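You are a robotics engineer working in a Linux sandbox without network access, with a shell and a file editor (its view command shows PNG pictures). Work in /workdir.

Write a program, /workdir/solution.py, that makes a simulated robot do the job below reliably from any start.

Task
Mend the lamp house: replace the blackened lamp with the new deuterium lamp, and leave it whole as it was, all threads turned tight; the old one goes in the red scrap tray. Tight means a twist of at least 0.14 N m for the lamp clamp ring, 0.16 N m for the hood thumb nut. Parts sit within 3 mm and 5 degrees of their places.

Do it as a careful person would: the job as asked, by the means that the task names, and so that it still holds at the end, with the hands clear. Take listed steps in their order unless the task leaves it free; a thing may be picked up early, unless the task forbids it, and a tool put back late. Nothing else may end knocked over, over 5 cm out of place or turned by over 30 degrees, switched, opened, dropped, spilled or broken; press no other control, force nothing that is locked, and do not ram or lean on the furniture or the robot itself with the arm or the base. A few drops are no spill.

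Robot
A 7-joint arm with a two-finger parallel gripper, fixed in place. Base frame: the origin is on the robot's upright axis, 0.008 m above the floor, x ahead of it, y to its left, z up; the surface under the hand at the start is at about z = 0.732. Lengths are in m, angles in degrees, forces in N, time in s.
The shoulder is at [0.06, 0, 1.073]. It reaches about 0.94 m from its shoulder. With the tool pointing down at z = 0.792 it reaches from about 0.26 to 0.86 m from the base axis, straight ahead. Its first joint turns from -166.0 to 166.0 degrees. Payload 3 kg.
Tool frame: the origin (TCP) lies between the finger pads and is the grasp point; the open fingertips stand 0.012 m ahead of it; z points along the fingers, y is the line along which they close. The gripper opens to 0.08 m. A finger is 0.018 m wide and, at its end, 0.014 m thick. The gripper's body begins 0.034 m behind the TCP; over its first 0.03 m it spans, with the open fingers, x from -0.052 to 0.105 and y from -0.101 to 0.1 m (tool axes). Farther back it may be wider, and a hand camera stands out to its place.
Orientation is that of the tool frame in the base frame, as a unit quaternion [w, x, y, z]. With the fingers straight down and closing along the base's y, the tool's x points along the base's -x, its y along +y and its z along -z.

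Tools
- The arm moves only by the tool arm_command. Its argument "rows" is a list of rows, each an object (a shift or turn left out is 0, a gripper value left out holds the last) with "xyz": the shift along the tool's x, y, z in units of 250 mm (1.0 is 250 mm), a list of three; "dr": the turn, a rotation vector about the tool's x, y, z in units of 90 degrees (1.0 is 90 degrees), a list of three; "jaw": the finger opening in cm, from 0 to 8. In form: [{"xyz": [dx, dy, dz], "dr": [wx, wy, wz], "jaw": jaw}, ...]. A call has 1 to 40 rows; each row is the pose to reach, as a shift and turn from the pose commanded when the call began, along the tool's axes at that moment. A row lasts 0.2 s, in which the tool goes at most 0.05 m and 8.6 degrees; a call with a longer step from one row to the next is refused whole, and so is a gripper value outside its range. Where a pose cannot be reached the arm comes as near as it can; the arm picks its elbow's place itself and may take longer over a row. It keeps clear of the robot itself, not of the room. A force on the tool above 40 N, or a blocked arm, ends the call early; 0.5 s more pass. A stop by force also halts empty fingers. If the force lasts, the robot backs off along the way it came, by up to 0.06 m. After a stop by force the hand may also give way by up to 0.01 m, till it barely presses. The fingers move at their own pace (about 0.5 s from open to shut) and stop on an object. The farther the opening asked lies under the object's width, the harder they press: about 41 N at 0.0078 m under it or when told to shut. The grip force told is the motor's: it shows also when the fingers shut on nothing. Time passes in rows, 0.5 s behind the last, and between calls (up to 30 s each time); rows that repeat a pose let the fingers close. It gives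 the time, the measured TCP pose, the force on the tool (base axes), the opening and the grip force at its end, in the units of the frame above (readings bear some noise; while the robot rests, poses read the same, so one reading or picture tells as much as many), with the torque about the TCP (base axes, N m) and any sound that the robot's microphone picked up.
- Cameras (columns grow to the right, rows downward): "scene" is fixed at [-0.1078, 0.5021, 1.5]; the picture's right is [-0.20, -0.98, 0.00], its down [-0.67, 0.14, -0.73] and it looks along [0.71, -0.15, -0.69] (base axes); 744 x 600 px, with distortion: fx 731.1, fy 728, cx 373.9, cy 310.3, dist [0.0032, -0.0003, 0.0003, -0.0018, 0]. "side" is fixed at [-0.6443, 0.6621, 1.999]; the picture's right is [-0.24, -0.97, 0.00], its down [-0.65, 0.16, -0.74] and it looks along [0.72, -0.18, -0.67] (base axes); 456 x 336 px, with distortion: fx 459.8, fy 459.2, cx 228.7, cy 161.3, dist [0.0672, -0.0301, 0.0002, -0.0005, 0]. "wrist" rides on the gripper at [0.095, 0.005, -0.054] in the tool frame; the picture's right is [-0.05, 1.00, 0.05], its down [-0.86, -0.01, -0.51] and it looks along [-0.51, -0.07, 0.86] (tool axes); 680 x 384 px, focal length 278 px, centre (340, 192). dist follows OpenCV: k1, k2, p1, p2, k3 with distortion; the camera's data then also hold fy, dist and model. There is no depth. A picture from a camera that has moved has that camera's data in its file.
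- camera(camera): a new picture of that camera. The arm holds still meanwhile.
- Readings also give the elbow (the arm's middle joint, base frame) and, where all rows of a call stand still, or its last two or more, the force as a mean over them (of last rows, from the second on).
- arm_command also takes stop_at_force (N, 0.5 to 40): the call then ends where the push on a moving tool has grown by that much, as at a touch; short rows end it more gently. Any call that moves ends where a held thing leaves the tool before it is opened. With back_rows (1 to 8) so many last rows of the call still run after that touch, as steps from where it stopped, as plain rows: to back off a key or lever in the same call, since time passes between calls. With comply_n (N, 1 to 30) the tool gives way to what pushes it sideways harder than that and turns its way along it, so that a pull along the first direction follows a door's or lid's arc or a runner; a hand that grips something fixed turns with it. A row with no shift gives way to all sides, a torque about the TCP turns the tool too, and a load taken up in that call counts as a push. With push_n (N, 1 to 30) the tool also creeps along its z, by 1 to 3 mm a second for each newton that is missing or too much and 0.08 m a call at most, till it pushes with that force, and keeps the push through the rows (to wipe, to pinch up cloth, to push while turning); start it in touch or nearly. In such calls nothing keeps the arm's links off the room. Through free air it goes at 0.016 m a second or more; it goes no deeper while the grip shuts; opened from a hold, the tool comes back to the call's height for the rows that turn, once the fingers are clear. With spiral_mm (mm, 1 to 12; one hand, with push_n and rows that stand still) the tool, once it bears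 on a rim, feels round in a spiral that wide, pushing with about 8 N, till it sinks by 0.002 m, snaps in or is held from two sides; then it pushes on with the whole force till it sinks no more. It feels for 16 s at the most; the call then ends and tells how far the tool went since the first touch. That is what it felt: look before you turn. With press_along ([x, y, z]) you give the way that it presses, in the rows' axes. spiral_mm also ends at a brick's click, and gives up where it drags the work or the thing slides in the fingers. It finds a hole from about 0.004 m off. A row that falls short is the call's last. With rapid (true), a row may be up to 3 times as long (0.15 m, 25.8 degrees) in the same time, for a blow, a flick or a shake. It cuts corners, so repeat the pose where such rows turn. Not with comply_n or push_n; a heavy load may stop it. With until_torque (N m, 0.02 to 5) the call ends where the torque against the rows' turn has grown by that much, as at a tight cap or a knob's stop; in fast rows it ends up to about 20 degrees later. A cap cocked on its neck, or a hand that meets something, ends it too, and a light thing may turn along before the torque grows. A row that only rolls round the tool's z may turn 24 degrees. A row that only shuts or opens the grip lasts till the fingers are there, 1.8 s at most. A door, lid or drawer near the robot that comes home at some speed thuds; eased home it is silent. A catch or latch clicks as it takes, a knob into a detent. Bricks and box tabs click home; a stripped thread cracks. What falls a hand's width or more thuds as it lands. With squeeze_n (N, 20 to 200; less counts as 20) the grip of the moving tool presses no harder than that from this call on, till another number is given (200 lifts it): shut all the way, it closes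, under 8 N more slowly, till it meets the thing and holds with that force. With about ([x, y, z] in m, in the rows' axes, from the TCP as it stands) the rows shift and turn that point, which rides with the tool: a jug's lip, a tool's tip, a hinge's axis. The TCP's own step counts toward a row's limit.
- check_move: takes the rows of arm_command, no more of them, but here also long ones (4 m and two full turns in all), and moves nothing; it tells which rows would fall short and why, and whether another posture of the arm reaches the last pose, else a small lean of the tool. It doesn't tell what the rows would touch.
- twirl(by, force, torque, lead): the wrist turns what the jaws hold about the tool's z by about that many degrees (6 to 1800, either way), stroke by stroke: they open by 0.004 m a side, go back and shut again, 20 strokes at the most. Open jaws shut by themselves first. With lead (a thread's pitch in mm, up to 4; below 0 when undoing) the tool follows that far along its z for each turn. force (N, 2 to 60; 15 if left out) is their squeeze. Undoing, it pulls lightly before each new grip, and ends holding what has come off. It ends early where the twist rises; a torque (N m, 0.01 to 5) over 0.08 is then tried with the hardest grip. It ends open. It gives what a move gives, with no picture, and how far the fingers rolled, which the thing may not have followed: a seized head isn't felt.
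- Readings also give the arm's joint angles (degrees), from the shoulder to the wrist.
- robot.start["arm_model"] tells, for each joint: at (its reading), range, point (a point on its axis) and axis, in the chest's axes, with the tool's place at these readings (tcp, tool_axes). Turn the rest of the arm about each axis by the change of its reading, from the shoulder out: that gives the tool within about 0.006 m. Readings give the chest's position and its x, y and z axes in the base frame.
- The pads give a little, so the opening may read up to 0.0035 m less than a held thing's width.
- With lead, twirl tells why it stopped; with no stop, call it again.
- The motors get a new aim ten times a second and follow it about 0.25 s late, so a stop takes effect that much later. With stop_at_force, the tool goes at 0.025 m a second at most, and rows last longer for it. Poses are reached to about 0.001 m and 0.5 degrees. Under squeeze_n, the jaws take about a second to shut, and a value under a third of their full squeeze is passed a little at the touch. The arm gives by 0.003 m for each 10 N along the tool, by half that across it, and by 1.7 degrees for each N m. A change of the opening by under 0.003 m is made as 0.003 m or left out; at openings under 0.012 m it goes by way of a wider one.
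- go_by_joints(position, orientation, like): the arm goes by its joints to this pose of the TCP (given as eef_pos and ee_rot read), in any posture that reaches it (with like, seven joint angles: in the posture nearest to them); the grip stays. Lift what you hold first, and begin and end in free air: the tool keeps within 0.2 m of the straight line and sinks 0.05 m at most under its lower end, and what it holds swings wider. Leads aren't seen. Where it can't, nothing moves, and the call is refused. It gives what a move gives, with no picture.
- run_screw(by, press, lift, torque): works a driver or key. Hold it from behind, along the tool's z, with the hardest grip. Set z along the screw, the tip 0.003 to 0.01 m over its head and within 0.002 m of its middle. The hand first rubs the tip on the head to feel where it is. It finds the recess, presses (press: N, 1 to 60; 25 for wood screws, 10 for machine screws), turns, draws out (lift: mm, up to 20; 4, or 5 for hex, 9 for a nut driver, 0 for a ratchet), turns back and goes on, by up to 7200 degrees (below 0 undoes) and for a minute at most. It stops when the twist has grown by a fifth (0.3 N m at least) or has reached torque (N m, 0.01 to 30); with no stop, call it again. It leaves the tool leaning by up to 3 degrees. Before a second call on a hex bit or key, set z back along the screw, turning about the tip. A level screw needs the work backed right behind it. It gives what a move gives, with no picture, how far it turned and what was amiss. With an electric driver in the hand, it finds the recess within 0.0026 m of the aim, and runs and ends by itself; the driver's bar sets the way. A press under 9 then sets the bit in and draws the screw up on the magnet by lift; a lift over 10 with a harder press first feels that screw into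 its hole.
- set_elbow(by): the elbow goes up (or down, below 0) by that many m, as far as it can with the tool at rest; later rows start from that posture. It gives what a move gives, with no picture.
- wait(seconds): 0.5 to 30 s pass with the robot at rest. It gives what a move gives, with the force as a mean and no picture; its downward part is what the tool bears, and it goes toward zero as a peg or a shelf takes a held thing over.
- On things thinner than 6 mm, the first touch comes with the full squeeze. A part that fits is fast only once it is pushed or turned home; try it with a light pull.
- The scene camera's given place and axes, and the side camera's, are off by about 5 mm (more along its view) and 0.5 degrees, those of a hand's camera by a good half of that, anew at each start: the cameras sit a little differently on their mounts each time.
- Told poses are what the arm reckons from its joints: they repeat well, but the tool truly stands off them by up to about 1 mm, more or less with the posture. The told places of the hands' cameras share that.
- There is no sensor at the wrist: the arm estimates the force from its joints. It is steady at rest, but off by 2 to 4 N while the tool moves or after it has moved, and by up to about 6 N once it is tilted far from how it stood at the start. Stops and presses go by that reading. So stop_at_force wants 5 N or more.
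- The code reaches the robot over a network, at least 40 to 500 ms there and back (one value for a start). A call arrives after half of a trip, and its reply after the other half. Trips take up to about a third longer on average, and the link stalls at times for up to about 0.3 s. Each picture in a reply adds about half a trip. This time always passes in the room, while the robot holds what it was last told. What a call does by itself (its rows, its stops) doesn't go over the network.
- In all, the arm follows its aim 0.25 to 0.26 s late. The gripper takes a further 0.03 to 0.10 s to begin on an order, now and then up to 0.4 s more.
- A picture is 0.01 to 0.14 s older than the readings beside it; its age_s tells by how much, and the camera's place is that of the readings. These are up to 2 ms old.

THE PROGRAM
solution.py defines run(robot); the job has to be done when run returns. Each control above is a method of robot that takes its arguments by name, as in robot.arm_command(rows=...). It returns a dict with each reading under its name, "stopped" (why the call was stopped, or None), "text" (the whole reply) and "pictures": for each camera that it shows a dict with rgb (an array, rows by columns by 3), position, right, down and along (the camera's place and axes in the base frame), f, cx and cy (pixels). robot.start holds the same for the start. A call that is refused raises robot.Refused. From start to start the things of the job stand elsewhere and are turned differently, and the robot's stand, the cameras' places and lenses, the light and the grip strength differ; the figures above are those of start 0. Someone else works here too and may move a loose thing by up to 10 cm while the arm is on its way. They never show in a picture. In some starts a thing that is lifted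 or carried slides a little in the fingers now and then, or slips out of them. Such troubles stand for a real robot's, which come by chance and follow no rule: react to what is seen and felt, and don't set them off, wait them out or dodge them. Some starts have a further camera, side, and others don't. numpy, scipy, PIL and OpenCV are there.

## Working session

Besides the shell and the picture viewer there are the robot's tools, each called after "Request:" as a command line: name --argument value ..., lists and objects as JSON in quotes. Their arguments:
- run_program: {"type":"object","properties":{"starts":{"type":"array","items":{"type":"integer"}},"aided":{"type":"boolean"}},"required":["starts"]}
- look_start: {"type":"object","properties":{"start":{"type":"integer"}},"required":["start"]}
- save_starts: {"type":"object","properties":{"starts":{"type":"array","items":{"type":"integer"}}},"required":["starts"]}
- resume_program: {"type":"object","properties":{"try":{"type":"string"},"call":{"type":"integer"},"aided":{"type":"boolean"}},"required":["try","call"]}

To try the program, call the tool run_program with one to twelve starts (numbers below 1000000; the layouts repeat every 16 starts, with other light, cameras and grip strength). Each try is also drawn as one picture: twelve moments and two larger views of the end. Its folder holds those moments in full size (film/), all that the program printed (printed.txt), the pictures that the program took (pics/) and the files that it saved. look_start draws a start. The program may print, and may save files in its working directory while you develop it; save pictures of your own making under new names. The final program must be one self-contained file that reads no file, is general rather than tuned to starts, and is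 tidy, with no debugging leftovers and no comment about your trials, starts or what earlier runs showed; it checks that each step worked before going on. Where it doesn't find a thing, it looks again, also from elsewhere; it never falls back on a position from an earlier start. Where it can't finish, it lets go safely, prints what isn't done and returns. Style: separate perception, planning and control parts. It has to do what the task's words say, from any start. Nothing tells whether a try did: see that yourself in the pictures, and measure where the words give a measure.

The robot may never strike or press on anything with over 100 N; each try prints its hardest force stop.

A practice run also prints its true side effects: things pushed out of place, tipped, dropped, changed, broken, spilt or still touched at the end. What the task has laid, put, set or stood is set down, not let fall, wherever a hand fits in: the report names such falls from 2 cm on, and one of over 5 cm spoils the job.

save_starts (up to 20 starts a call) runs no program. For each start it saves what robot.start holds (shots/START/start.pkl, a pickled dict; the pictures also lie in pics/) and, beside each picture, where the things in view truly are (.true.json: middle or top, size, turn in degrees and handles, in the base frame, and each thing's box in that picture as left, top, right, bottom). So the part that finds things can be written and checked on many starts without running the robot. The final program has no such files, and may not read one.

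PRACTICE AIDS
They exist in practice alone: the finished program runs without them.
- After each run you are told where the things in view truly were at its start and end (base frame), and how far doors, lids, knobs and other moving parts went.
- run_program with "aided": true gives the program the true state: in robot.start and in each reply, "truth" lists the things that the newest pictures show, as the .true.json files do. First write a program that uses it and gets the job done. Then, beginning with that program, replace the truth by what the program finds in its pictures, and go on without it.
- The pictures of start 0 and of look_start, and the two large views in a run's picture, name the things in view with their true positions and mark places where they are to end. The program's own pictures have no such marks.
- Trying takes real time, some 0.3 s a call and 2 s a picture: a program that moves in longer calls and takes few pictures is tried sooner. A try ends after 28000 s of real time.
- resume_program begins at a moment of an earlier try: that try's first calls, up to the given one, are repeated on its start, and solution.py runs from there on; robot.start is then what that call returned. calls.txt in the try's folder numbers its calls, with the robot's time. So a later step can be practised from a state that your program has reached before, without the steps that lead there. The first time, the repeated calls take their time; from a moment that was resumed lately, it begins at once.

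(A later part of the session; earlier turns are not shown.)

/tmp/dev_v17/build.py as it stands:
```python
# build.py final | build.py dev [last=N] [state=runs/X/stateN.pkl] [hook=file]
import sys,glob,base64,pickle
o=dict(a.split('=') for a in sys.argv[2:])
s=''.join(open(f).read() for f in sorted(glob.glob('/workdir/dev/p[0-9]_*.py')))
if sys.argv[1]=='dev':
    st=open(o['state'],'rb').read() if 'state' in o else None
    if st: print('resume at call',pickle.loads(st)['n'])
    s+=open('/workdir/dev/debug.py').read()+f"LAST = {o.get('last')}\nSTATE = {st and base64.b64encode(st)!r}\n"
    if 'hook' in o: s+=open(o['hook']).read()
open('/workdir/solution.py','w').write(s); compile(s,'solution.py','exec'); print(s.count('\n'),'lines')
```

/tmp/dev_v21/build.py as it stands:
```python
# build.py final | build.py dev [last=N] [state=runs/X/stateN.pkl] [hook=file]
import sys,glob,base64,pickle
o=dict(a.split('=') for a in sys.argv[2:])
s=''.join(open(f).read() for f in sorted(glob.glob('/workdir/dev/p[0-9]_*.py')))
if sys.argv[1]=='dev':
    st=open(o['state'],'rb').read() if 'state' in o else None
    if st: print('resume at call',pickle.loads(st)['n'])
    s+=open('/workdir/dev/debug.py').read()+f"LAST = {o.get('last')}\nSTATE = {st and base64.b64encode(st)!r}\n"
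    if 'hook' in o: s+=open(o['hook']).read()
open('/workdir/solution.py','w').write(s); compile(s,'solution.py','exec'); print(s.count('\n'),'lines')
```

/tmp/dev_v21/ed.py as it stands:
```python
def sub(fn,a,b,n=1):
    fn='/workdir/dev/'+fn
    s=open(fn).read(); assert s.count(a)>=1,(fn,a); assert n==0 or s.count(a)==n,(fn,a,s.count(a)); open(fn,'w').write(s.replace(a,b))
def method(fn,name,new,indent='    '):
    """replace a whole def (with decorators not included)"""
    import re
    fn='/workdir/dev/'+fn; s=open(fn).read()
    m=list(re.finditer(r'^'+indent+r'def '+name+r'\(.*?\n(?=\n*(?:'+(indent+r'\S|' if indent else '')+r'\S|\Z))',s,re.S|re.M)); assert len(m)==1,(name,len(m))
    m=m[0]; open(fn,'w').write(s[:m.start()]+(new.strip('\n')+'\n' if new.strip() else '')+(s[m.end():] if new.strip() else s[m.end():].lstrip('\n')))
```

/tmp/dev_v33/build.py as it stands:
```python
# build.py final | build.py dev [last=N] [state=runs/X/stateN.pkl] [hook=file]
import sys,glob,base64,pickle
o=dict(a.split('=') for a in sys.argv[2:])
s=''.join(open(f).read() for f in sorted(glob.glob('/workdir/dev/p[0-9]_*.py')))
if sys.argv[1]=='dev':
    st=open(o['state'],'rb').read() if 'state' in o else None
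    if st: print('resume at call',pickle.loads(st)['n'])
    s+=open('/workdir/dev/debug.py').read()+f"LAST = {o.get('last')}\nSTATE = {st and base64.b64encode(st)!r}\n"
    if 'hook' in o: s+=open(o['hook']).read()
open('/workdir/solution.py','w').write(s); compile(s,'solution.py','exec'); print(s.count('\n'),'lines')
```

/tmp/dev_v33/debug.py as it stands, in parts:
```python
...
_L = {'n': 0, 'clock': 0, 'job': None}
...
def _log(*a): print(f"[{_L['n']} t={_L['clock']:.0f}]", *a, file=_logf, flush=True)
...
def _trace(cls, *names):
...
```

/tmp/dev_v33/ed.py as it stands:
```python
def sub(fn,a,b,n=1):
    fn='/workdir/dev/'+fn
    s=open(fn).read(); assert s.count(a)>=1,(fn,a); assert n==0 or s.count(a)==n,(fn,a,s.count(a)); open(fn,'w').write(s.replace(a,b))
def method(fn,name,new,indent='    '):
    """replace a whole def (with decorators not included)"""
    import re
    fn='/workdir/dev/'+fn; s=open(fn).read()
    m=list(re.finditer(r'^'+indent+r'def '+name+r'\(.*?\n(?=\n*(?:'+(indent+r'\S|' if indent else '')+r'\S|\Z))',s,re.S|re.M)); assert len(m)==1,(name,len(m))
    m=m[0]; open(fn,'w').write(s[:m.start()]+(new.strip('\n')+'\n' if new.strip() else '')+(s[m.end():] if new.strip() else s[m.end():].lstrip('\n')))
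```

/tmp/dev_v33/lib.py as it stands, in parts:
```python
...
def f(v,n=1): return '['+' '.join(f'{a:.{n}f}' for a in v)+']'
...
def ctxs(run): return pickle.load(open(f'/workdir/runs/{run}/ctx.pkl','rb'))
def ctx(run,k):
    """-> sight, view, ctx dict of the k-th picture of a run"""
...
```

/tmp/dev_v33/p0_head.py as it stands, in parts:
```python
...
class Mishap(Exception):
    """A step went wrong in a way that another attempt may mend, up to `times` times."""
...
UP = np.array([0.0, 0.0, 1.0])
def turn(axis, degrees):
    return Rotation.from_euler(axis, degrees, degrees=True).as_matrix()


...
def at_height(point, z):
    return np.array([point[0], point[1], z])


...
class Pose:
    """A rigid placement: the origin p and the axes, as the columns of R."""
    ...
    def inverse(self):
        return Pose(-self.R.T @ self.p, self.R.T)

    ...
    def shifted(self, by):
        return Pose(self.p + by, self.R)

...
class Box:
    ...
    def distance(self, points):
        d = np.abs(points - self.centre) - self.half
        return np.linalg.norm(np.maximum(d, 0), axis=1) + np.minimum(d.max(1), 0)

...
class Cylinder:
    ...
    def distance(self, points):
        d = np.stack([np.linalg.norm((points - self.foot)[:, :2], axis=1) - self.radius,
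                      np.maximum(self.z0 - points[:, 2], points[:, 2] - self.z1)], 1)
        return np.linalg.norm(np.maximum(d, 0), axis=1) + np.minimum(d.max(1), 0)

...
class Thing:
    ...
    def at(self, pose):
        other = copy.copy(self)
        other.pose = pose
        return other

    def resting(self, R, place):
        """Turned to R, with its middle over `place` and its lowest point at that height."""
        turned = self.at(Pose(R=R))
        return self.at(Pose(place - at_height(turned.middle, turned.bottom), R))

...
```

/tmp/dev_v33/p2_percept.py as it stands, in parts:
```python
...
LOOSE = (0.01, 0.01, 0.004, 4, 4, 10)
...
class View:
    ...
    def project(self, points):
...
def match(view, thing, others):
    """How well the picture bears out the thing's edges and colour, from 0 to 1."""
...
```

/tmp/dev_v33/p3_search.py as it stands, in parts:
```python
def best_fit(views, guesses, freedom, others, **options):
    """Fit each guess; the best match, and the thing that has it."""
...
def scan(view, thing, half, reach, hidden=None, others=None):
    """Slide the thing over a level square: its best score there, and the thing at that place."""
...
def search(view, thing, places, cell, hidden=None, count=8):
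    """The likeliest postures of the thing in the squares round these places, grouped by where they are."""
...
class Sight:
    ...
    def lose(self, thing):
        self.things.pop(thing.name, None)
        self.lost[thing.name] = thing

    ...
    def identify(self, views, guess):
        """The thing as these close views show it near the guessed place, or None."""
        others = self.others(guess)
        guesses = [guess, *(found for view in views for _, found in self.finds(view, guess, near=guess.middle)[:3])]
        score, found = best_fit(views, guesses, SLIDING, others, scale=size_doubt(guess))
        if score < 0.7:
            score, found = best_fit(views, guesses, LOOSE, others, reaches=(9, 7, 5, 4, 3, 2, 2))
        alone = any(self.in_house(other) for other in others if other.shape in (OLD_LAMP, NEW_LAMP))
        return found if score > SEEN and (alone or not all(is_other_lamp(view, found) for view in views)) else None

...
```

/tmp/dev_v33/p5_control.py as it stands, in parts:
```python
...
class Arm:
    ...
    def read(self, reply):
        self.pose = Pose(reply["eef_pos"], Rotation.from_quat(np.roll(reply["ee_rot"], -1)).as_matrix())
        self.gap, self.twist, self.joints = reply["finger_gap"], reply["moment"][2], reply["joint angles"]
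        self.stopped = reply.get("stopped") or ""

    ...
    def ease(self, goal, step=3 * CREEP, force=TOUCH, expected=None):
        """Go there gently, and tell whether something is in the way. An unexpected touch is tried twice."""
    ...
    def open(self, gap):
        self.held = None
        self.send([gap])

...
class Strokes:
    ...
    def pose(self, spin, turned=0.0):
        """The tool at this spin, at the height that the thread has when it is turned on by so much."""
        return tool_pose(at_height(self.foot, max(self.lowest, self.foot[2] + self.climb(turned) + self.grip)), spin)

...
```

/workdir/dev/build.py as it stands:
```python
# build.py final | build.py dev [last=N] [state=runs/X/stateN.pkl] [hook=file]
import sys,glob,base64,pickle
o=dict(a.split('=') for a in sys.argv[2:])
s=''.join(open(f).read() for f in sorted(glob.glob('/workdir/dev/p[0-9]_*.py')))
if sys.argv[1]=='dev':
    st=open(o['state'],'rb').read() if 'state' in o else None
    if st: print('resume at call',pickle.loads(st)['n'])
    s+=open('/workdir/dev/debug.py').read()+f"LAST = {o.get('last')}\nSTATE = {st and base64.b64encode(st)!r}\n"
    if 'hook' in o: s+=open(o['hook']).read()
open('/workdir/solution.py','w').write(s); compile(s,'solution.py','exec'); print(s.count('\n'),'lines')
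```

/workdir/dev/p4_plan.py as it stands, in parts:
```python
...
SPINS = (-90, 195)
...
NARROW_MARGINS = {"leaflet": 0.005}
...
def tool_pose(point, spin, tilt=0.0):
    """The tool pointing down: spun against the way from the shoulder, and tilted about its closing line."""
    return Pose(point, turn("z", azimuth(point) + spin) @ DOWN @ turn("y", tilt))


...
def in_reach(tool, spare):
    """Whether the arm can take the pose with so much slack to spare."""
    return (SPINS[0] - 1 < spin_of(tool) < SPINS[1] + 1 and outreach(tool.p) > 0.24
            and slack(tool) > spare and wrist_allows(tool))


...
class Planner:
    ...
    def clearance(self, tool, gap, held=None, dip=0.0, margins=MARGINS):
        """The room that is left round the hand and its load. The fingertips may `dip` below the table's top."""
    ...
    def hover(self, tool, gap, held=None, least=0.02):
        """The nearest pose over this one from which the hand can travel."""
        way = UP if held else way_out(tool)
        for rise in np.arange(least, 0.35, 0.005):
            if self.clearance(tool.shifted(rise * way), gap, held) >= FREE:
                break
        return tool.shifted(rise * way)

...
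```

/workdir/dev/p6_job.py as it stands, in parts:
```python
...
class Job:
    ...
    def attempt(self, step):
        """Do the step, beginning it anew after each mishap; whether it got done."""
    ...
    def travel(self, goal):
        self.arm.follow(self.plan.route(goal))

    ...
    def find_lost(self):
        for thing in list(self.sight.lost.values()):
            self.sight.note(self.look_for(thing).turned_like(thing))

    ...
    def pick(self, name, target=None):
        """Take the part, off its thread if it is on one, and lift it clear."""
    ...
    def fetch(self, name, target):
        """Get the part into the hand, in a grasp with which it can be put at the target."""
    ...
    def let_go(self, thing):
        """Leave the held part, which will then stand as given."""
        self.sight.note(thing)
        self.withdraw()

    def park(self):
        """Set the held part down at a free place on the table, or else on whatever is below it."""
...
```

```bash
cd /workdir && grep -v "    \. " runs/034_start210/log.txt | head -40 | cut -c1-220; ls runs/034_start210/pics | head -12; grep -n "^SEEN\|^LOOSE\|^SLIDING" dev/p[0-9]_*.py
```

```text
[333 t=635] STEP 8 fit the clamp ring
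[333 t=635]   grasp clamp ring@[467.0 726.5 755.9] yaw=-104.5 tilt=96.8 [606.9 440.5 779.3] spin=-78 tilt=180 -> [481.3 732.5 763.9] spin=-49 tilt=-30 cpu=0.6
[335 t=640]     ELBOW [86 80 -45 51 24 43 54] -> [73 72 -18 52 -12 41 67] e=[0.6 -0.1 0.2]
[336 t=640]     PIC 0 wrist clamp ring:true-est=[-0 -3 1] tilt 50/97
[336 t=640]      fit track 0.38 clamp ring d=[19.3 -2.3 0.0] [0.0 -0.0 -6.7]
[336 t=640]   lose clamp ring@[467.0 726.5 755.9] yaw=-104.5 tilt=96.8 -> None cpu=0.0
[338 t=644]     PIC 1 wrist
[338 t=644]   finds  clamp ring@[467.0 726.5 755.9] yaw=-104.5 tilt=96.8 -> ((0.5939, clamp ring@[467.3 738.2 751.6] yaw=180.0 tilt=180.0)) cpu=0.5
[340 t=646]     PIC 2 wrist
[342 t=649]     PIC 3 wrist
[342 t=649]   finds  clamp ring@[467.3 738.2 751.6] yaw=180.0 tilt=180.0 -> () cpu=0.7
[342 t=649]   finds  clamp ring@[467.3 738.2 751.6] yaw=180.0 tilt=180.0 -> ((0.5384, clamp ring@[465.0 725.7 755.4] yaw=72.5 tilt=90.0)) cpu=0.5
[342 t=649]      fit identify 0.51 clamp ring d=[-1.1 -12.2 3.8] [52.0 -78.7 52.0]
[342 t=649]      fit identify 0.49 clamp ring d=[-0.6 -11.6 3.9] [52.3 -76.9 53.7]
[342 t=649]   inspect clamp ring@[467.3 738.2 751.6] yaw=180.0 tilt=180.0 -> None cpu=1.4
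[342 t=649]   finds  clamp ring@[467.0 726.5 755.9] yaw=-104.5 tilt=96.8 -> () cpu=0.0
[342 t=649]   finds  clamp ring@[467.0 726.5 755.9] yaw=-104.5 tilt=96.8 -> () cpu=0.0
[342 t=649]   finds  clamp ring@[467.0 726.5 755.9] yaw=-104.5 tilt=96.8 -> () cpu=0.0
[342 t=649]   finds  clamp ring@[467.0 726.5 755.9] yaw=-104.5 tilt=96.8 -> () cpu=0.0
[343 t=649]     PIC 4 scene
[343 t=649]   finds  clamp ring@[467.0 726.5 755.9] yaw=-104.5 tilt=96.8 -> () cpu=0.0
[343 t=649]   finds  clamp ring@[467.0 726.5 755.9] yaw=-104.5 tilt=96.8 -> () cpu=0.0
[343 t=649]   finds  clamp ring@[467.0 726.5 755.9] yaw=-104.5 tilt=96.8 -> () cpu=0.0
[343 t=649]   finds  clamp ring@[467.0 726.5 755.9] yaw=-104.5 tilt=96.8 -> () cpu=0.0
[343 t=649]   finds  clamp ring@[467.0 726.5 755.9] yaw=-104.5 tilt=96.8 -> () cpu=0.0
[345 t=654]     PIC 5 wrist
[345 t=654]   finds  clamp ring@[467.0 726.5 755.9] yaw=-104.5 tilt=96.8 -> ((0.6239, clamp ring@[466.0 726.2 755.4] yaw=73.8 tilt=90.0)) cpu=0.4
[347 t=658]     PIC 6 wrist
[349 t=661]     PIC 7 wrist
[349 t=661]   finds  clamp ring@[466.0 726.2 755.4] yaw=73.8 tilt=90.0 -> ((0.5152, clamp ring@[464.4 726.8 755.4] yaw=71.0 tilt=90.0)) cpu=0.5
[349 t=661]   finds  clamp ring@[466.0 726.2 755.4] yaw=73.8 tilt=90.0 -> () cpu=0.6
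[349 t=661]      fit identify 0.46 clamp ring d=[-0.3 0.4 0.0] [-0.0 0.0 2.3]
[349 t=661]      fit identify 0.51 clamp ring d=[0.4 2.1 -0.8] [-5.7 1.9 -1.5]
[349 t=661]   inspect clamp ring@[466.0 726.2 755.4] yaw=73.8 tilt=90.0 -> None cpu=1.4
[349 t=661]   finds  clamp ring@[467.0 726.5 755.9] yaw=-104.5 tilt=96.8 -> () cpu=0.0
[349 t=661]   finds  clamp ring@[467.0 726.5 755.9] yaw=-104.5 tilt=96.8 -> () cpu=0.0
[349 t=661]   finds  clamp ring@[467.0 726.5 755.9] yaw=-104.5 tilt=96.8 -> () cpu=0.0
[349 t=661]   finds  clamp ring@[467.0 726.5 755.9] yaw=-104.5 tilt=96.8 -> () cpu=0.0
[350 t=661]     PIC 8 scene
[350 t=661]   finds  clamp ring@[467.0 726.5 755.9] yaw=-104.5 tilt=96.8 -> () cpu=0.4
378_wrist.json
378_wrist.png
381_wrist.json
381_wrist.png
383_wrist.json
383_wrist.png
385_wrist.json
385_wrist.png
387_wrist.json
387_wrist.png
388_scene.json
388_scene.png
dev/p2_percept.py:6:SEEN = 0.55
dev/p2_percept.py:9:SLIDING = (0.01, 0.01, 0, 0, 0, 10)
dev/p2_percept.py:13:LOOSE = (0.01, 0.01, 0.004, 4, 4, 10)
```

```bash
cd /workdir && grep -n "^def best_fit" -A16 dev/p2_percept.py; grep -n "^def search" -B1 -A28 dev/p3_search.py; grep -n "^def scan" -A22 dev/p3_search.py; python3 - <<'E'
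exec(open('/workdir/dev/lib.py').read())
C=ctxs('034_start210'); print(len(C), len(glob.glob('runs/034_start210/pics/*.png')))
C=ctxs('033_start210'); print([(k,c['n']) for k,c in enumerate(C) if 255<c['n']<265], len(C), len(glob.glob('runs/033_start210/pics/*.png')))
ims=[]
for k,c in enumerate(C):
    if 255<c['n']<263:
        S,v,c=ctx('033_start210',k); u=v.project(np.array([[.467,.727,.756]]))[0].astype(int); im=cv2.copyMakeBorder(cv2.imread(c['file']),60,60,60,60,0)
        ims.append(cv2.resize(im[u[1]:u[1]+120,u[0]:u[0]+120],None,fx=3,fy=3,interpolation=cv2.INTER_CUBIC)); print([t for t in c['truth'] if 'ring' in t['name']])
cv2.imwrite('/tmp/a.png',np.hstack(ims))
E
```

```text
32-
33:def search(view, thing, places, cell, hidden=None, count=8):
34-    """The likeliest postures of the thing in the squares round these places, grouped by where they are."""
35-    finds = []
36-    for place, guess in itertools.product(places, thing.postures(np.zeros(3))):
37-        guess = guess.at(guess.pose.shifted(place))
38-        reach = int(np.clip(0.1 * thing.radius / view.pixel_size(guess.middle), 1, 3))
39-        finds.append(scan(view, guess, 0.6 * cell, reach, hidden))
40-    groups = []
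41-    for _, found in sorted(finds, key=lambda find: -find[0])[:20 * count]:
42-        group = next((group for group in groups if length(group[0].middle - found.middle) < 0.025), None)
43-        if group is None:
44-            groups.append([found])
45-        elif len(group) < 5:
46-            group.append(found)
47-    return groups[:count]
48-
49-
50-def outreach(point):
51-    return length((point - SHOULDER)[:2])
52-
53-
54-def busy_places(view, mask, level, height, cell):
55-    """The middles of the squares of a level surface over which the mask shows something."""
56-    pixels = np.argwhere(mask)[::2, ::-1]
57-    if not len(pixels):
58-        return []
59-    cells, counts = np.unique(np.round(view.on_plane(pixels, level + height)[:, :2] / cell), axis=0, return_counts=True)
60-    places = [at_height(middle, level) for middle in cells[counts > 5] * cell]
61-    return [place for place in places if 0.22 < outreach(place) < 1.0]
17:def scan(view, thing, half, reach, hidden=None, others=None):
18-    """Slide the thing over a level square: its best score there, and the thing at that place."""
19-    edges = view.edges(thing, others)
20-    if len(edges.points) < 8:
21-        return 0.0, thing
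22-    some = np.linspace(0, len(edges.points) - 1, min(len(edges.points), 90)).astype(int)
23-    normals, weights = edges.normals[some], edges.weights[some]
24-    bins = np.round(np.arctan2(normals[:, 1], normals[:, 0]) / np.pi * View.BINS).astype(int) % View.BINS
25-    shifts = lattice(half, max(1.5 * reach * view.pixel_size(thing.middle), half / 16))
26-    pixels = np.round(view.project(edges.points[some] + shifts[:, None])).astype(int)
27-    x, y = np.moveaxis(np.clip(pixels, 0, view.size - 1), -1, 0)
28-    seen = weights * (view.shows(pixels) if hidden is None else view.shows(pixels) & ~hidden[y, x])
29-    scores = np.sum(view.responses(reach)[bins, y, x] * seen, 1) / np.maximum(seen.sum(1), 0.6 * weights.sum())
30-    return scores.max(), thing.at(thing.pose.shifted(shifts[scores.argmax()]))
31-
32-
33-def search(view, thing, places, cell, hidden=None, count=8):
34-    """The likeliest postures of the thing in the squares round these places, grouped by where they are."""
35-    finds = []
36-    for place, guess in itertools.product(places, thing.postures(np.zeros(3))):
37-        guess = guess.at(guess.pose.shifted(place))
38-        reach = int(np.clip(0.1 * thing.radius / view.pixel_size(guess.middle), 1, 3))
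39-        finds.append(scan(view, guess, 0.6 * cell, reach, hidden))
67 68
[(28, 258), (29, 260), (30, 262), (31, 264)] 49 52
[{'name': 'lamp clamp ring', 'centre': [0.469, 0.733, 0.756], 'size': [0.047, 0.047, 0.019], 'yaw': -69.0, 'tilt': 50, 'foot_top_z': [0.728, 0.784]}]
[{'name': 'lamp clamp ring', 'centre': [0.469, 0.733, 0.756], 'size': [0.047, 0.047, 0.019], 'yaw': -69.0, 'tilt': 50, 'foot_top_z': [0.728, 0.784]}]
[{'name': 'lamp clamp ring', 'centre': [0.469, 0.733, 0.756], 'size': [0.047, 0.047, 0.019], 'yaw': -69.0, 'tilt': 50, 'foot_top_z': [0.728, 0.784]}]
```

View /tmp/a.png

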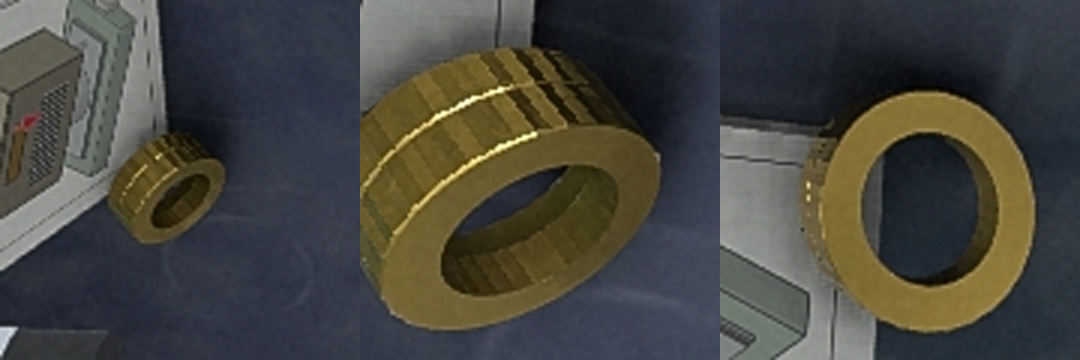

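```bash
cd /workdir && python3 - <<'E'
exec(open('/workdir/dev/ed.py').read())
sub('p3_search.py','''def outreach(point):''','''def leaning(views, thing, others):
    """The match and the place of the thing if it leans on something, about where it is."""
    place = at_height(thing.middle, thing.bottom)
    finds = sorted((scan(view, thing.resting(turn("z", yaw) @ turn("y", tilt), place), 0.015, 4)
                    for view in views for tilt in (30, 60, 120, 150) for yaw in range(0, 360, 20)),
                   key=lambda find: -find[0])
    return best_fit(views, [guess for _, guess in finds[:10]], LOOSE, others, reaches=(12, 9, 7, 5, 4, 3, 2, 2))


def outreach(point):''')
sub('p3_search.py','''        alone = any(''','''        if score < 0.7 and (aslant := leaning(views, found, others))[0] > max(0.7, score + 0.1):
            score, found = aslant
        alone = any(''')
E
cat > /tmp/t.py <<'E'
exec(open('/workdir/dev/lib.py').read())
import re
for d in sorted(glob.glob('runs/0[23]*_start*')):
    run=d[5:]
    if not os.path.exists(d+'/log.txt') or run.startswith(('024','031')): continue
    last=None
    for l in open(d+'/log.txt'):
        m=re.search(r'PIC (\d+)',l)
        if m: last=int(m[1])
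        m=re.search(r' inspect (.*?)@\[(.*?)\] yaw=(\S+) tilt=(\S+) -> (.*) cpu',l)
        if m:
            try: S,v1,c=ctx(run,last); _,v0,_=ctx(run,last-1)
            except Exception as e: print(run,'x',e); continue
            th=S.lost.get(m[1]) or S.things.get(m[1]); g=th.at(Pose(np.array(m[2].split(),float)/1e3,turn('z',float(m[3]))@turn('y',float(m[4]))))
            log=[]; _l=leaning
            def leaning(v,t,o):
                t0=time.time(); r=_l(v,t,o); log.append(f'{np.mean([match(x,t,o) for x in v]):.2f} lean {r[0]:.2f} t{r[1].pose.tilt:.0f} {time.time()-t0:.0f}s'); return r
            r=S.identify([v0,v1],g); leaning=_l
            if log: print(run,last,m[1],log,'was',m[5].split('@')[-1],'now',r and (f(r.middle*1e3,0),round(r.pose.tilt)),flush=True)
E
python3 /tmp/t.py 2>&1 | cut -c1-200 | head -50
```

```text
021_start17 40 clamp ring ['0.00 lean 0.19 t146 1s'] was None now None
022_start121 41 new lamp ['0.14 lean 0.30 t40 1s'] was None now None
022_start121 43 new lamp ['0.25 lean 0.33 t148 1s'] was None now None
022_start121 48 new lamp ['0.11 lean 0.24 t66 1s'] was None now None
022_start121 50 new lamp ['0.05 lean 0.25 t64 1s'] was None now None
022_start121 53 new lamp ['0.20 lean 0.20 t118 1s'] was None now None
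033_start131 7 new lamp ['0.64 lean 0.41 t64 1s'] was [73.0 542.7 731.8] yaw=0.0 tilt=0.7 now ('[73 543 763]', 1)
033_start143 7 new lamp ['0.06 lean 0.24 t31 1s'] was [260.2 774.2 738.8] yaw=0.0 tilt=0.0 now None
033_start210 30 clamp ring ['0.56 lean 0.92 t51 1s'] was [467.0 726.5 755.9] yaw=-104.5 tilt=96.8 now ('[469 733 756]', 51)
033_start323 7 new lamp ['0.61 lean 0.39 t28 1s'] was [73.4 542.9 730.2] yaw=0.0 tilt=0.6 now ('[74 543 761]', 1)
033_start387 7 new lamp ['0.42 lean 0.37 t27 1s'] was None now None
033_start403 7 new lamp ['0.67 lean 0.43 t137 1s'] was [71.4 543.0 730.7] yaw=0.0 tilt=0.9 now ('[72 543 761]', 1)
034_start210 3 clamp ring ['0.49 lean 0.91 t51 1s'] was None now ('[469 733 756]', 51)
034_start210 7 clamp ring ['0.52 lean 0.90 t50 1s'] was None now ('[469 733 756]', 50)
034_start210 19 clamp ring ['0.44 lean 0.91 t51 1s'] was None now ('[469 733 757]', 51)
034_start210 23 clamp ring ['0.52 lean 0.91 t51 1s'] was None now ('[469 733 757]', 51)
034_start210 35 clamp ring ['0.51 lean 0.89 t52 1s'] was None now ('[469 733 756]', 52)
034_start210 39 clamp ring ['0.50 lean 0.91 t51 1s'] was None now ('[469 733 757]', 51)
034_start210 47 clamp ring ['0.29 lean 0.92 t50 1s'] was None now ('[469 733 757]', 50)
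034_start210 53 clamp ring ['0.49 lean 0.93 t51 1s'] was None now ('[468 733 756]', 51)
034_start210 57 clamp ring ['0.51 lean 0.92 t51 1s'] was None now ('[469 733 756]', 51)
```

```bash
cd /workdir && grep -v "    \. " runs/033_start143/log.txt | sed -n '/measure_parts/,/STEP 1 /p' | cut -c1-200; ls runs/033_start143/pics/*.png | wc -l; grep -c PIC runs/033_start143/log.txt; python3 dev/build.py dev state=runs/033_start210/state8.pkl last=9
```

```text
[24 t=56]   measure_parts (, , , ) 0.7388 0.8434 -> None cpu=0.3
[26 t=59]     PIC 6 wrist new lamp:true-est=[24 -32 16] tilt 0/95 dyaw -27
[28 t=61]     PIC 7 wrist new lamp:true-est=[24 -32 16] tilt 0/95 dyaw -27
[28 t=61]   finds  new lamp@[216.9 829.6 756.2] yaw=132.0 tilt=95.0 -> ((0.8369, new lamp@[260.1 774.1 738.8] yaw=0.0 tilt=0.0)) cpu=0.7
[28 t=61]   finds  new lamp@[216.9 829.6 756.2] yaw=132.0 tilt=95.0 -> ((0.7406, new lamp@[260.2 774.3 738.8] yaw=-0.0 tilt=0.0)) cpu=0.7
[28 t=61]      fit identify 0.83 new lamp d=[43.3 -55.4 -17.4] [-39.5 -88.9 36.2]
[28 t=61]   inspect new lamp@[216.9 829.6 756.2] yaw=132.0 tilt=95.0 -> new lamp@[260.2 774.2 738.8] yaw=0.0 tilt=0.0 cpu=1.5
[29 t=64] STEP 1 take off the left nut
70
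67
resume at call 333
2166 lines
```

Request:
resume_program --try "033_start210" --call 333 --aided true

```text
start 210: the program ran to its end; ended at 879 s after 131 calls; force stops 0; side effects: none; picture: runs/035_start210/film.png
truly, at the start (base frame, m): new deuterium lamp middle [0.39, 0.463, 0.748], turned 123.0 degrees; lamp hood middle [0.607, 0.44, 0.812], turned -39.0 degrees; hood thumb nut middle [0.565, 0.474, 0.852], turned -39.0 degrees; hood thumb nut middle [0.649, 0.407, 0.852], turned -39.0 degrees; red scrap tray top [0.838, 0.281, 0.736], turned -49.0 degrees; lamp holder middle [0.451, 0.548, 0.744], turned -36.0 degrees
truly, at the end (base frame, m): new deuterium lamp middle [0.607, 0.44, 0.801], turned 142.0 degrees; heat shield middle [0.347, 0.321, 0.768], turned -27.0 degrees; lamp hood middle [0.526, 0.121, 0.786], turned -61.0 degrees; lamp clamp ring middle [0.607, 0.44, 0.784], turned -10.0 degrees; hood thumb nut middle [0.467, 0.301, 0.741], turned -1.0 degrees; hood thumb nut middle [0.667, 0.22, 0.741], turned -17.0 degrees; blackened lamp middle [0.84, 0.281, 0.769], turned -28.0 degrees; red scrap tray top [0.839, 0.281, 0.736], turned -49.0 degrees; lamp house base middle [0.61, 0.437, 0.791], turned -39.0 degrees; lamp holder middle [0.45, 0.546, 0.744], turned -36.0 degrees
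8@333/635s The lamp house is mended.
```

```bash
cd /workdir && head -90 runs/035_start210/log.txt | grep -v "finds\|STEP" | cut -c1-190 | awk '!/    \. / || /force/ || NR<30'
```

```text
[333 t=635]   grasp clamp ring@[467.0 726.5 755.9] yaw=-104.5 tilt=96.8 [606.9 440.5 779.3] spin=-78 tilt=180 -> [481.3 732.5 763.9] spin=-49 tilt=-30 cpu=0.6
[334 t=638]     . 12  [471.9 730.3 797.6] spin=-50 tilt=-30 e=[-0.4 -0.5 -0.1] F=[2.2 -0.2 -0.5] Mz=0.24 gap=80.0 g=0.0  [86 80 -45 52 24 42 54]
[335 t=640]     ELBOW [86 80 -45 52 24 42 54] -> [73 72 -18 52 -12 41 67] e=[0.3 -0.3 -0.1]
[336 t=640]     PIC 0 wrist clamp ring:true-est=[-0 -3 1] tilt 50/97
[336 t=640]      fit track 0.34 clamp ring d=[21.4 0.9 0.0] [0.0 0.0 -2.7]
[336 t=640]   lose clamp ring@[467.0 726.5 755.9] yaw=-104.5 tilt=96.8 -> None cpu=0.0
[337 t=644]     . 14  [429.8 663.6 983.4] spin=90 tilt=-0 e=[0.2 -0.4 0.6] F=[1.2 1.6 -0.2] Mz=0.14 gap=80.0 g=0.1  
[338 t=644]     PIC 1 wrist
[339 t=646]     . 5  [426.9 665.5 811.0] spin=90 tilt=-0 e=[-0.2 0.0 -0.6] F=[1.5 1.6 -0.6] Mz=0.12 gap=80.0 g=0.1  
[340 t=646]     PIC 2 wrist
[341 t=648]     . 8  [427.5 665.4 811.7] spin=190 tilt=0 e=[0.4 -0.1 0.1] F=[0.7 -0.4 0.4] Mz=0.27 gap=80.0 g=0.0  
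[342 t=650]     ELBOW [40 64 34 66 -36 60 -175] -> [51 59 15 68 -15 56 -183] e=[0.5 0.1 0.5]
[343 t=650]     PIC 3 wrist
[343 t=650]      fit identify 0.40 clamp ring d=[1.3 -1.6 0.0] [-0.0 0.0 -0.0]
[343 t=650]      fit identify 0.45 clamp ring d=[1.5 -1.5 0.2] [0.2 3.5 0.0]
[343 t=650]      fit leaning 0.92 clamp ring d=[0.6 -5.0 -1.2] [-5.3 8.1 -9.7]
[343 t=650]   inspect clamp ring@[467.2 738.2 751.6] yaw=-180.0 tilt=180.0 -> clamp ring@[474.9 736.9 750.1] yaw=-150.2 tilt=50.4 cpu=2.6
[343 t=650]   look_for clamp ring@[467.0 726.5 755.9] yaw=-104.5 tilt=96.8 -> clamp ring@[474.9 736.9 750.1] yaw=-150.2 tilt=50.4 cpu=3.2
[343 t=650]   grasp clamp ring@[474.9 736.9 750.1] yaw=-150.2 tilt=50.4 [606.9 440.5 779.3] spin=-78 tilt=180 -> [458.9 721.1 763.2] spin=-31 tilt=-10 cpu=0.0
[344 t=656]     . 16  [456.4 719.4 798.0] spin=-31 tilt=-10 e=[0.0 -0.1 -0.1] F=[0.8 0.0 -0.8] Mz=0.07 gap=80.0 g=0.0  [71 73 -20 46 16 55 28]
[345 t=656]     PIC 4 wrist
[345 t=656]      fit track 0.97 clamp ring d=[0.4 0.9 0.0] [0.0 -0.0 1.1]
[345 t=656]   grasp clamp ring@[475.3 737.8 750.1] yaw=-149.0 tilt=50.4 [606.9 440.5 779.3] spin=-78 tilt=180 -> [469.1 734.0 763.5] spin=-30 tilt=-30 cpu=0.2
[345 t=656]   grasp clamp ring@[475.3 737.8 750.1] yaw=-149.0 tilt=50.4 [606.9 440.5 779.3] spin=-78 tilt=180 -> [469.1 734.0 763.5] spin=-30 tilt=-30 cpu=0.2
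[346 t=658]     . 3  [460.3 728.9 802.1] spin=-30 tilt=-30 e=[0.0 0.2 -0.1] F=[1.1 -1.0 -0.8] Mz=0.07 gap=80.0 g=0.0  [83 69 -30 67 16 26 32]
[347 t=660]     ELBOW [83 69 -30 67 16 26 32] -> [72 65 -15 67 -11 25 47] e=[0.0 -0.2 0.0]
[348 t=660]     PIC 5 wrist
[348 t=660]      fit track 0.92 clamp ring d=[0.0 -0.5 0.0] [-0.0 -0.0 -1.1]
[348 t=660]   grasp clamp ring@[475.3 737.3 750.1] yaw=-150.1 tilt=50.4 [606.9 440.5 779.3] spin=-78 tilt=180 -> [469.1 733.6 763.4] spin=-30 tilt=-30 cpu=0.1
[348 t=660]   approach clamp ring  -> [469.1 733.6 763.4] spin=-30 tilt=-30 cpu=5.2
[351 t=666]     . 14 {'stop_at_force': 6} [469.2 733.4 763.6] spin=-30 tilt=-30 e=[0.1 -0.2 0.2] F=[0.6 0.2 0.2] Mz=0.22 gap=58.8 g=0.0  [70 72 -14 59 -11 26 47]
[352 t=668]   take_hold clamp ring [606.9 440.5 779.3] spin=-78 tilt=180 -> clamp ring@[475.3 737.3 750.1] yaw=-150.1 tilt=50.4 cpu=5.2
[353 t=668]     PIC 6 wrist clamp ring:true-est=[-0 -0 -0] tilt 50/50
[353 t=668]      fit learn_grip 0.95 clamp ring d=[-0.3 0.5 -0.0] [0.0 0.0 -0.0]
[354 t=674]     . 24 {'stop_at_force': 14} [468.9 733.4 833.6] spin=-30 tilt=-30 e=[-0.2 -0.2 0.2] F=[1.8 -0.1 -3.9] Mz=-0.03 gap=45.0 g=27.5  [71 63 -14 66 -11 28 45]
[355 t=674]     PIC 7 wrist clamp ring:true-est=[0 -0 -0] tilt 50/50
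[355 t=674]   pick clamp ring [606.9 440.5 779.3] spin=-78 tilt=180 -> None cpu=5.3
[355 t=674]   parking clamp ring@[0.4 0.0 15.4] yaw=0.7 tilt=159.7 -> [331.5 624.1 747.1] spin=-30 tilt=20 cpu=0.1
[357 t=677]     PIC 8 wrist clamp ring:true-est=[-0 0 -0] tilt 0/0
[358 t=679]     . 7 {'stop_at_force': 6} [331.7 624.2 752.9] spin=-30 tilt=20 e=[0.2 0.1 -0.1] F=[1.2 0.5 -0.7] Mz=0.53 gap=45.0 g=26.5  [59 60 7 71 3 68 25]
[359 t=682]     . 18 {'stop_at_force': 6} [331.6 624.2 747.1] spin=-30 tilt=20 e=[0.1 0.1 -0.0] F=[1.0 0.6 0.7] Mz=0.52 gap=45.0 g=27.1 stopped in row 10: the force on the tool changed by as
[359 t=682]   land [331.5 624.1 747.1] spin=-30 tilt=20 -> 0.0000 cpu=0.0
[361 t=686]     . 12 {'stop_at_force': 14} [336.7 627.0 780.7] spin=-30 tilt=20 e=[0.2 -0.8 -0.8] F=[1.4 0.8 -0.6] Mz=0.2 gap=58.0 g=0.1  [59 58 7 70 3 70 26]
[362 t=686]   park -> None cpu=0.2
[362 t=686]   leeway clamp ring@[-0.0 0.0 21.9] yaw=0.3 tilt=180.0 -> (0.8012, (-50, -16)) cpu=0.8
[362 t=686]   grasp clamp ring@[327.0 620.8 732.8] yaw=-144.1 tilt=0.0 [606.9 440.5 779.3] spin=-78 tilt=180 -> [327.0 620.8 754.7] spin=-31 tilt=0 cpu=0.9
[364 t=689]     PIC 9 wrist
[364 t=689]      fit track 0.97 clamp ring d=[-0.4 0.1 0.0] [-0.0 0.0 -0.0]
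[364 t=689]   leeway clamp ring@[-0.0 0.0 21.9] yaw=0.3 tilt=180.0 -> (0.8012, (-50, -16)) cpu=0.8
[364 t=689]   grasp clamp ring@[326.6 620.9 732.8] yaw=-144.1 tilt=0.0 [606.9 440.5 779.3] spin=-78 tilt=180 -> [326.6 620.9 754.7] spin=-31 tilt=0 cpu=1.0
[364 t=689]   approach clamp ring  -> [326.6 620.9 754.7] spin=-31 tilt=0 cpu=2.1
[367 t=695]     . 12 {'stop_at_force': 6} [326.8 620.6 754.6] spin=-30 tilt=-0 e=[0.1 -0.3 -0.1] F=[1.4 1.0 -0.1] Mz=0.24 gap=58.8 g=0.1  
[368 t=697]   take_hold clamp ring [606.9 440.5 779.3] spin=-78 tilt=180 -> clamp ring@[326.6 620.9 732.8] yaw=-144.1 tilt=0.0 cpu=2.1
[369 t=697]     PIC 10 wrist clamp ring:true-est=[0 -1 -0] tilt 0/0
[369 t=697]      fit learn_grip 0.95 clamp ring d=[-0.2 0.4 -0.0] [-0.0 -0.0 0.0]
[370 t=700]     . 7 {'stop_at_force': 14} [326.9 620.8 774.6] spin=-30 tilt=-0 e=[0.2 -0.1 -0.1] F=[2.1 0.7 -4.5] Mz=0.15 gap=44.8 g=26.8  
[371 t=700]     PIC 11 wrist clamp ring:true-est=[0 0 -0] tilt 0/0
[371 t=700]   pick clamp ring [606.9 440.5 779.3] spin=-78 tilt=180 -> None cpu=2.2
[371 t=700]   leeway clamp ring@[0.1 0.0 22.0] yaw=0.4 tilt=179.9 -> (0.8012, (-50, -16)) cpu=0.8
[371 t=700]   leeway clamp ring@[0.1 0.0 22.0] yaw=0.4 tilt=179.9 -> (0.8012, (-50, -16)) cpu=0.8
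[373 t=705]     PIC 12 wrist clamp ring:true-est=[-0 0 -1] tilt 0/0
[373 t=705]      fit follow_house 0.91 base d=[0.0 -0.1 0.0] [0.0 0.0 0.0]
[373 t=705]      fit follow_house 0.91 base d=[0.0 -0.1 0.0] [0.0 0.0 0.0]
[373 t=705]   leeway clamp ring@[0.1 0.0 22.0] yaw=0.4 tilt=179.9 -> (0.8012, (-50, -16)) cpu=0.8
[373 t=705]   approach base  -> [606.9 440.4 801.3] spin=-18 tilt=0 cpu=2.0
[375 t=715]     . 35 {'stop_at_force': 6} [607.2 440.7 807.2] spin=-18 tilt=-0 e=[0.3 0.3 -0.1] F=[1.5 1.1 -0.5] Mz=0.2 gap=44.8 g=26.6  
[376 t=717]     . 19 {'stop_at_force': 6} [606.9 440.3 801.2] spin=-18 tilt=-0 e=[-0.0 -0.1 -0.0] F=[1.6 1.0 0.4] Mz=0.27 gap=44.8 g=26.5 stopped in row 8: the force on the tool changed by a
[376 t=717]   land [606.9 440.4 801.3] spin=-18 tilt=0 -> -0.0001 cpu=0.0
[376 t=717]   leeway clamp ring@[0.1 0.0 22.0] yaw=0.4 tilt=179.9 -> (0.8012, (-50, -16)) cpu=0.8
[378 t=720]   catches -> True cpu=0.0
```

```bash
cd /workdir && cat > dev/h2.py <<'E'

def HOOK(job, i):
    if i != 7: return
    S, arm, plan = job.sight, job.arm, job.plan
    rng = np.random.default_rng(int(S.level * 1e6))
    for name in ['left nut', 'clamp ring', 'new lamp', 'heat shield', 'right nut', 'clamp ring', 'new lamp']:
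        info = {}
        def stage():
            job.find_lost(); job.pick(name); held = arm.held
            for _ in range(400):
                ob = S.things.get(rng.choice(['base', 'base', 'holder', 'hood', 'tray']))
                if ob is None: continue
                way = turn('z', rng.uniform(0, 360))[:, 0]; spin, tilt = rng.uniform(*SPINS), rng.choice([0, -30, 45, 55, 60])
                for s in np.arange(0.03, 0.16, 0.001):
                    place = at_height(ob.middle + s * way, S.level + 0.001)
                    part = held.resting(tool_pose(place, spin, tilt).R @ held.pose.R, place)
                    if ob.distance(part.cloud).min() > 0.002: break
                tool = part.pose @ held.pose.inverse()
                if in_reach(tool, 0.02) and all(plan.clearance(tool.shifted(z * UP), arm.gap + .013, held, dip=0.004, margins=NARROW_MARGINS) >= 0 for z in (.0012, .02, .04, .06)): break
            else:
                raise Mishap('no staging')
            job.travel(plan.hover(tool, arm.gap, held)); arm.ease(tool, 0.002); part = arm.load
            job.let_go(part); S.lose(part); info['t'] = f'{name} at {ob.name} t{tilt}'; _log('STAGED', info['t'])
        if not job.attempt(stage): continue
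        t0 = _L['clock']
        def recover():
            job.fetch(name, partial(job.entry, name)); job.park()
        ok = job.attempt(recover)
        print(f"[{info['t']}: {'ok' if ok else 'FAILED'} {_L['clock'] - t0:.0f}s @{_L['n']}]", end=' ')
        if not ok: break
    raise SystemExit
_trace(Planner, 'pinch')
_run = run
def run(robot):
    try: _run(robot)
    except SystemExit: pass
E
python3 dev/build.py dev hook=dev/h2.py
```

```text
2202 lines
```

Request:
run_program --starts '[300,301,302,304,305,306]' --aided true

```text
start 300: the program ran to its end; ended at 1073 s after 562 calls; force stops 0; side effects: none; picture: runs/036_start300/film.png
truly, at the start (base frame, m): new deuterium lamp middle [0.181, 0.715, 0.775], turned -85.0 degrees; lamp hood middle [0.421, 0.588, 0.822], turned -38.0 degrees; hood thumb nut middle [0.379, 0.62, 0.861], turned -38.0 degrees; hood thumb nut middle [0.463, 0.556, 0.863], turned -127.0 degrees; red scrap tray top [0.646, 0.421, 0.747], turned -53.0 degrees; lamp house base middle [0.424, 0.586, 0.801], turned -38.0 degrees; red scrap tray middle [0.646, 0.421, 0.758], turned -53.0 degrees
truly, at the end (base frame, m): new deuterium lamp middle [0.281, 0.408, 0.775], turned 124.0 degrees; heat shield middle [0.181, 0.568, 0.779], turned 89.0 degrees; lamp hood middle [0.462, 0.288, 0.796], turned -39.0 degrees; lamp clamp ring middle [0.5, 0.093, 0.753], turned 162.0 degrees; hood thumb nut middle [0.301, 0.508, 0.752], turned -115.0 degrees; hood thumb nut middle [0.082, 0.427, 0.752], turned -117.0 degrees; blackened lamp middle [0.649, 0.421, 0.779], turned -63.0 degrees; red scrap tray top [0.648, 0.422, 0.747], turned -53.0 degrees; lamp house base middle [0.424, 0.586, 0.801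], turned -38.0 degrees; red scrap tray middle [0.648, 0.422, 0.758], turned -53.0 degrees; lamp holder middle [0.179, 0.812, 0.755], turned -65.0 degrees
-1@0/0s 0@0/0s 1@29/62s 2@70/159s 3@101/228s 4@117/259s 5@133/291s 6@236/461s 7@254/492s [left nut at base t0: ok 48s @294] [clamp ring at base t0: ok 38s @338] [new lamp at base t45: ok 76s @394] [heat shield at tray t0: ok 38s @431] [right nut at tray t0: ok 67s @485] [clamp ring at hood t55: ok 42s @523] [new lamp at base t0: ok 44s @562]

start 301: the program ran to its end; ended at 1289 s after 634 calls; force stops 0; side effects: none; picture: runs/036_start301/film.png
truly, at the start (base frame, m): new deuterium lamp middle [0.449, 0.613, 0.762], turned -117.0 degrees; lamp hood middle [0.556, 0.482, 0.808], turned -33.0 degrees; hood thumb nut middle [0.512, 0.511, 0.85], turned -3.0 degrees; hood thumb nut middle [0.6, 0.453, 0.849], turned 65.0 degrees; red scrap tray top [0.789, 0.284, 0.734], turned -51.0 degrees
truly, at the end (base frame, m): new deuterium lamp middle [0.457, 0.222, 0.762], turned -116.0 degrees; heat shield middle [0.617, 0.223, 0.766], turned -161.0 degrees; lamp hood middle [0.26, 0.523, 0.783], turned -7.0 degrees; lamp clamp ring middle [0.357, 0.322, 0.74], turned 24.0 degrees; hood thumb nut middle [0.077, 0.643, 0.739], turned -90.0 degrees; hood thumb nut middle [0.477, 0.323, 0.739], turned -135.0 degrees; blackened lamp middle [0.789, 0.282, 0.766], turned -60.0 degrees; red scrap tray top [0.789, 0.284, 0.734], turned -51.0 degrees; lamp house base middle [0.558, 0.479, 0.788], turned -33.0 degrees; red scrap tray middle [0.789, 0.284, 0.745], turned -51.0 degrees
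-1@0/0s 0@1/3s 1@30/69s 2@67/160s 3@108/264s 4@125/300s 5@141/333s 6@266/556s 7@286/592s [left nut at hood t45: ok 112s @358] [clamp ring at holder t-30: ok 43s @397] Trouble: something is in the way of the fingers at the new lamp.
[new lamp at holder t-30: ok 149s @490] [heat shield at tray t0: ok 41s @526] [right nut at base t0: ok 44s @562] [clamp ring at base t0: ok 40s @598] [new lamp at base t0: ok 42s @634]

start 302: the program ran to its end; ended at 1038 s after 538 calls; force stops 0; side effects: none; picture: runs/036_start302/film.png
truly, at the start (base frame, m): new deuterium lamp middle [0.498, 0.585, 0.761], turned -76.0 degrees; lamp hood middle [0.571, 0.355, 0.806], turned -40.0 degrees; hood thumb nut middle [0.532, 0.388, 0.845], turned -32.0 degrees; hood thumb nut middle [0.61, 0.322, 0.845], turned -87.0 degrees; red scrap tray top [0.741, 0.187, 0.735], turned -41.0 degrees; lamp house base middle [0.574, 0.353, 0.787], turned -40.0 degrees; red scrap tray middle [0.741, 0.187, 0.745], turned -41.0 degrees
truly, at the end (base frame, m): new deuterium lamp middle [0.211, 0.536, 0.761], turned -103.0 degrees; heat shield middle [0.352, 0.335, 0.765], turned -98.0 degrees; lamp hood middle [0.572, 0.075, 0.782], turned -67.0 degrees; lamp clamp ring middle [0.411, 0.495, 0.74], turned -1.0 degrees; hood thumb nut middle [0.251, 0.655, 0.739], turned -86.0 degrees; hood thumb nut middle [0.452, 0.235, 0.739], turned -110.0 degrees; blackened lamp middle [0.742, 0.187, 0.765], turned -63.0 degrees; red scrap tray top [0.742, 0.187, 0.735], turned -41.0 degrees; lamp holder middle [0.379, 0.645, 0.742], turned -88.0 degrees; lamp house base middle [0.574, 0.353, 0.787], turned -40.0 degrees
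-1@0/0s 0@0/0s 1@30/66s 2@64/145s 3@98/226s 4@114/259s 5@130/291s 6@239/466s 7@257/500s [left nut at holder t0: ok 38s @301] [clamp ring at base t0: ok 39s @337] [new lamp at base t0: ok 43s @373] [heat shield at base t0: ok 40s @409] [right nut at base t0: ok 44s @446] [clamp ring at holder t0: ok 40s @484] [new lamp at holder t-30: ok 73s @538]

start 304: the program ran to its end; ended at 1162 s after 616 calls; force stops 0; side effects: none; picture: runs/036_start304/film.png
truly, at the start (base frame, m): new deuterium lamp middle [0.363, 0.523, 0.763], turned -155.0 degrees; lamp hood middle [0.561, 0.398, 0.81], turned -44.0 degrees; hood thumb nut middle [0.523, 0.434, 0.851], turned 19.0 degrees; hood thumb nut middle [0.599, 0.362, 0.85], turned 131.0 degrees; red scrap tray top [0.753, 0.228, 0.736], turned -58.0 degrees
truly, at the end (base frame, m): new deuterium lamp middle [0.161, 0.558, 0.763], turned 55.0 degrees; heat shield middle [0.341, 0.477, 0.767], turned -24.0 degrees; lamp hood middle [0.622, 0.058, 0.784], turned -69.0 degrees; lamp clamp ring middle [0.442, 0.258, 0.741], turned 53.0 degrees; hood thumb nut middle [0.242, 0.658, 0.74], turned 13.0 degrees; hood thumb nut middle [0.18, 0.437, 0.74], turned 58.0 degrees; red scrap tray top [0.754, 0.228, 0.736], turned -58.0 degrees; lamp holder middle [0.388, 0.668, 0.743], turned -20.0 degrees; lamp house base middle [0.563, 0.395, 0.789], turned -44.0 degrees
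-1@0/0s 0@0/0s 1@28/58s 2@65/146s 3@106/244s 4@123/278s 5@139/309s 6@266/508s 7@286/542s [left nut at holder t0: ok 41s @326] [clamp ring at base t0: ok 42s @363] [new lamp at holder t-30: ok 101s @433] [heat shield at base t0: ok 36s @469] [right nut at holder t0: ok 39s @506] [clamp ring at base t0: ok 36s @543] [new lamp at base t-30: ok 111s @616]

start 305: the program ran to its end; ended at 1175 s after 608 calls; force stops 0; side effects: none; picture: runs/036_start305/film.png
truly, at the start (base frame, m): new deuterium lamp middle [0.365, 0.611, 0.772], turned 130.0 degrees; lamp hood middle [0.573, 0.519, 0.818], turned -53.0 degrees; hood thumb nut middle [0.541, 0.561, 0.858], turned -53.0 degrees; hood thumb nut middle [0.605, 0.477, 0.858], turned 42.0 degrees; red scrap tray top [0.777, 0.349, 0.744], turned -54.0 degrees
truly, at the end (base frame, m): new deuterium lamp middle [0.193, 0.679, 0.772], turned -121.0 degrees; heat shield middle [0.373, 0.459, 0.775], turned 134.0 degrees; lamp hood middle [0.615, 0.219, 0.793], turned -53.0 degrees; hood thumb nut middle [0.233, 0.58, 0.748], turned 85.0 degrees; hood thumb nut middle [0.294, 0.66, 0.748], turned 42.0 degrees; red scrap tray top [0.778, 0.349, 0.744], turned -54.0 degrees; lamp holder middle [0.444, 0.663, 0.752], turned -48.0 degrees; lamp house base middle [0.575, 0.516, 0.798], turned -52.0 degrees
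-1@0/0s 0@0/0s 1@30/66s 2@67/156s 3@104/244s 4@120/278s 5@136/310s 6@257/514s 7@275/547s [left nut at holder t0: ok 46s @313] [clamp ring at base t0: ok 40s @349] [new lamp at hood t45: ok 72s @407] Trouble: the heat shield slipped out of the fingers.
[heat shield at base t0: ok 37s @463] [right nut at holder t0: ok 38s @499] [clamp ring at hood t45: ok 69s @553] [new lamp at holder t55: ok 73s @608]

start 306: the program ran to its end; ended at 1346 s after 652 calls; force stops 0; side effects: none; picture: runs/036_start306/film.png
truly, at the start (base frame, m): new deuterium lamp middle [0.39, 0.463, 0.748], turned 123.0 degrees; lamp hood middle [0.607, 0.44, 0.812], turned -39.0 degrees; hood thumb nut middle [0.565, 0.474, 0.852], turned -39.0 degrees; hood thumb nut middle [0.649, 0.407, 0.852], turned -39.0 degrees; red scrap tray top [0.838, 0.281, 0.736], turned -49.0 degrees; lamp house base middle [0.61, 0.438, 0.791], turned -39.0 degrees; lamp holder middle [0.451, 0.548, 0.744], turned -36.0 degrees
truly, at the end (base frame, m): new deuterium lamp middle [0.327, 0.421, 0.765], turned 102.0 degrees; lamp hood middle [0.666, 0.121, 0.786], turned -64.0 degrees; lamp clamp ring middle [0.587, -0.059, 0.742], turned -178.0 degrees; hood thumb nut middle [0.465, 0.362, 0.743], turned -110.0 degrees; hood thumb nut middle [0.618, 0.188, 0.743], turned 13.0 degrees; red scrap tray top [0.838, 0.281, 0.736], turned -49.0 degrees; lamp house base middle [0.609, 0.438, 0.791], turned -39.0 degrees; red scrap tray middle [0.838, 0.281, 0.747], turned -49.0 degrees; leaflet middle [0.68, 0.64, 0.862], turned -47.0 degrees; lamp holder middle [0.458, 0.578, 0.744], turned -53.0 degrees
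-1@0/0s 0@0/0s 1@28/59s 2@71/162s 3@114/266s 4@130/298s 5@147/330s 6@253/491s 7@271/523s [left nut at base t45: ok 48s @311] [clamp ring at hood t-30: ok 72s @364] [new lamp at base t55: ok 75s @417] [heat shield at holder t55: ok 101s @489] Trouble: the fingers have not caught the right nut.
Trouble: the arm fell short of its pose.
Trouble: the hand cannot work at the right nut.
Trouble: the hand cannot work at the right nut.
Trouble: the hand cannot work at the right nut.
Trouble: the hand cannot work at the right nut.
[right nut at hood t45: FAILED 372s @652]
```

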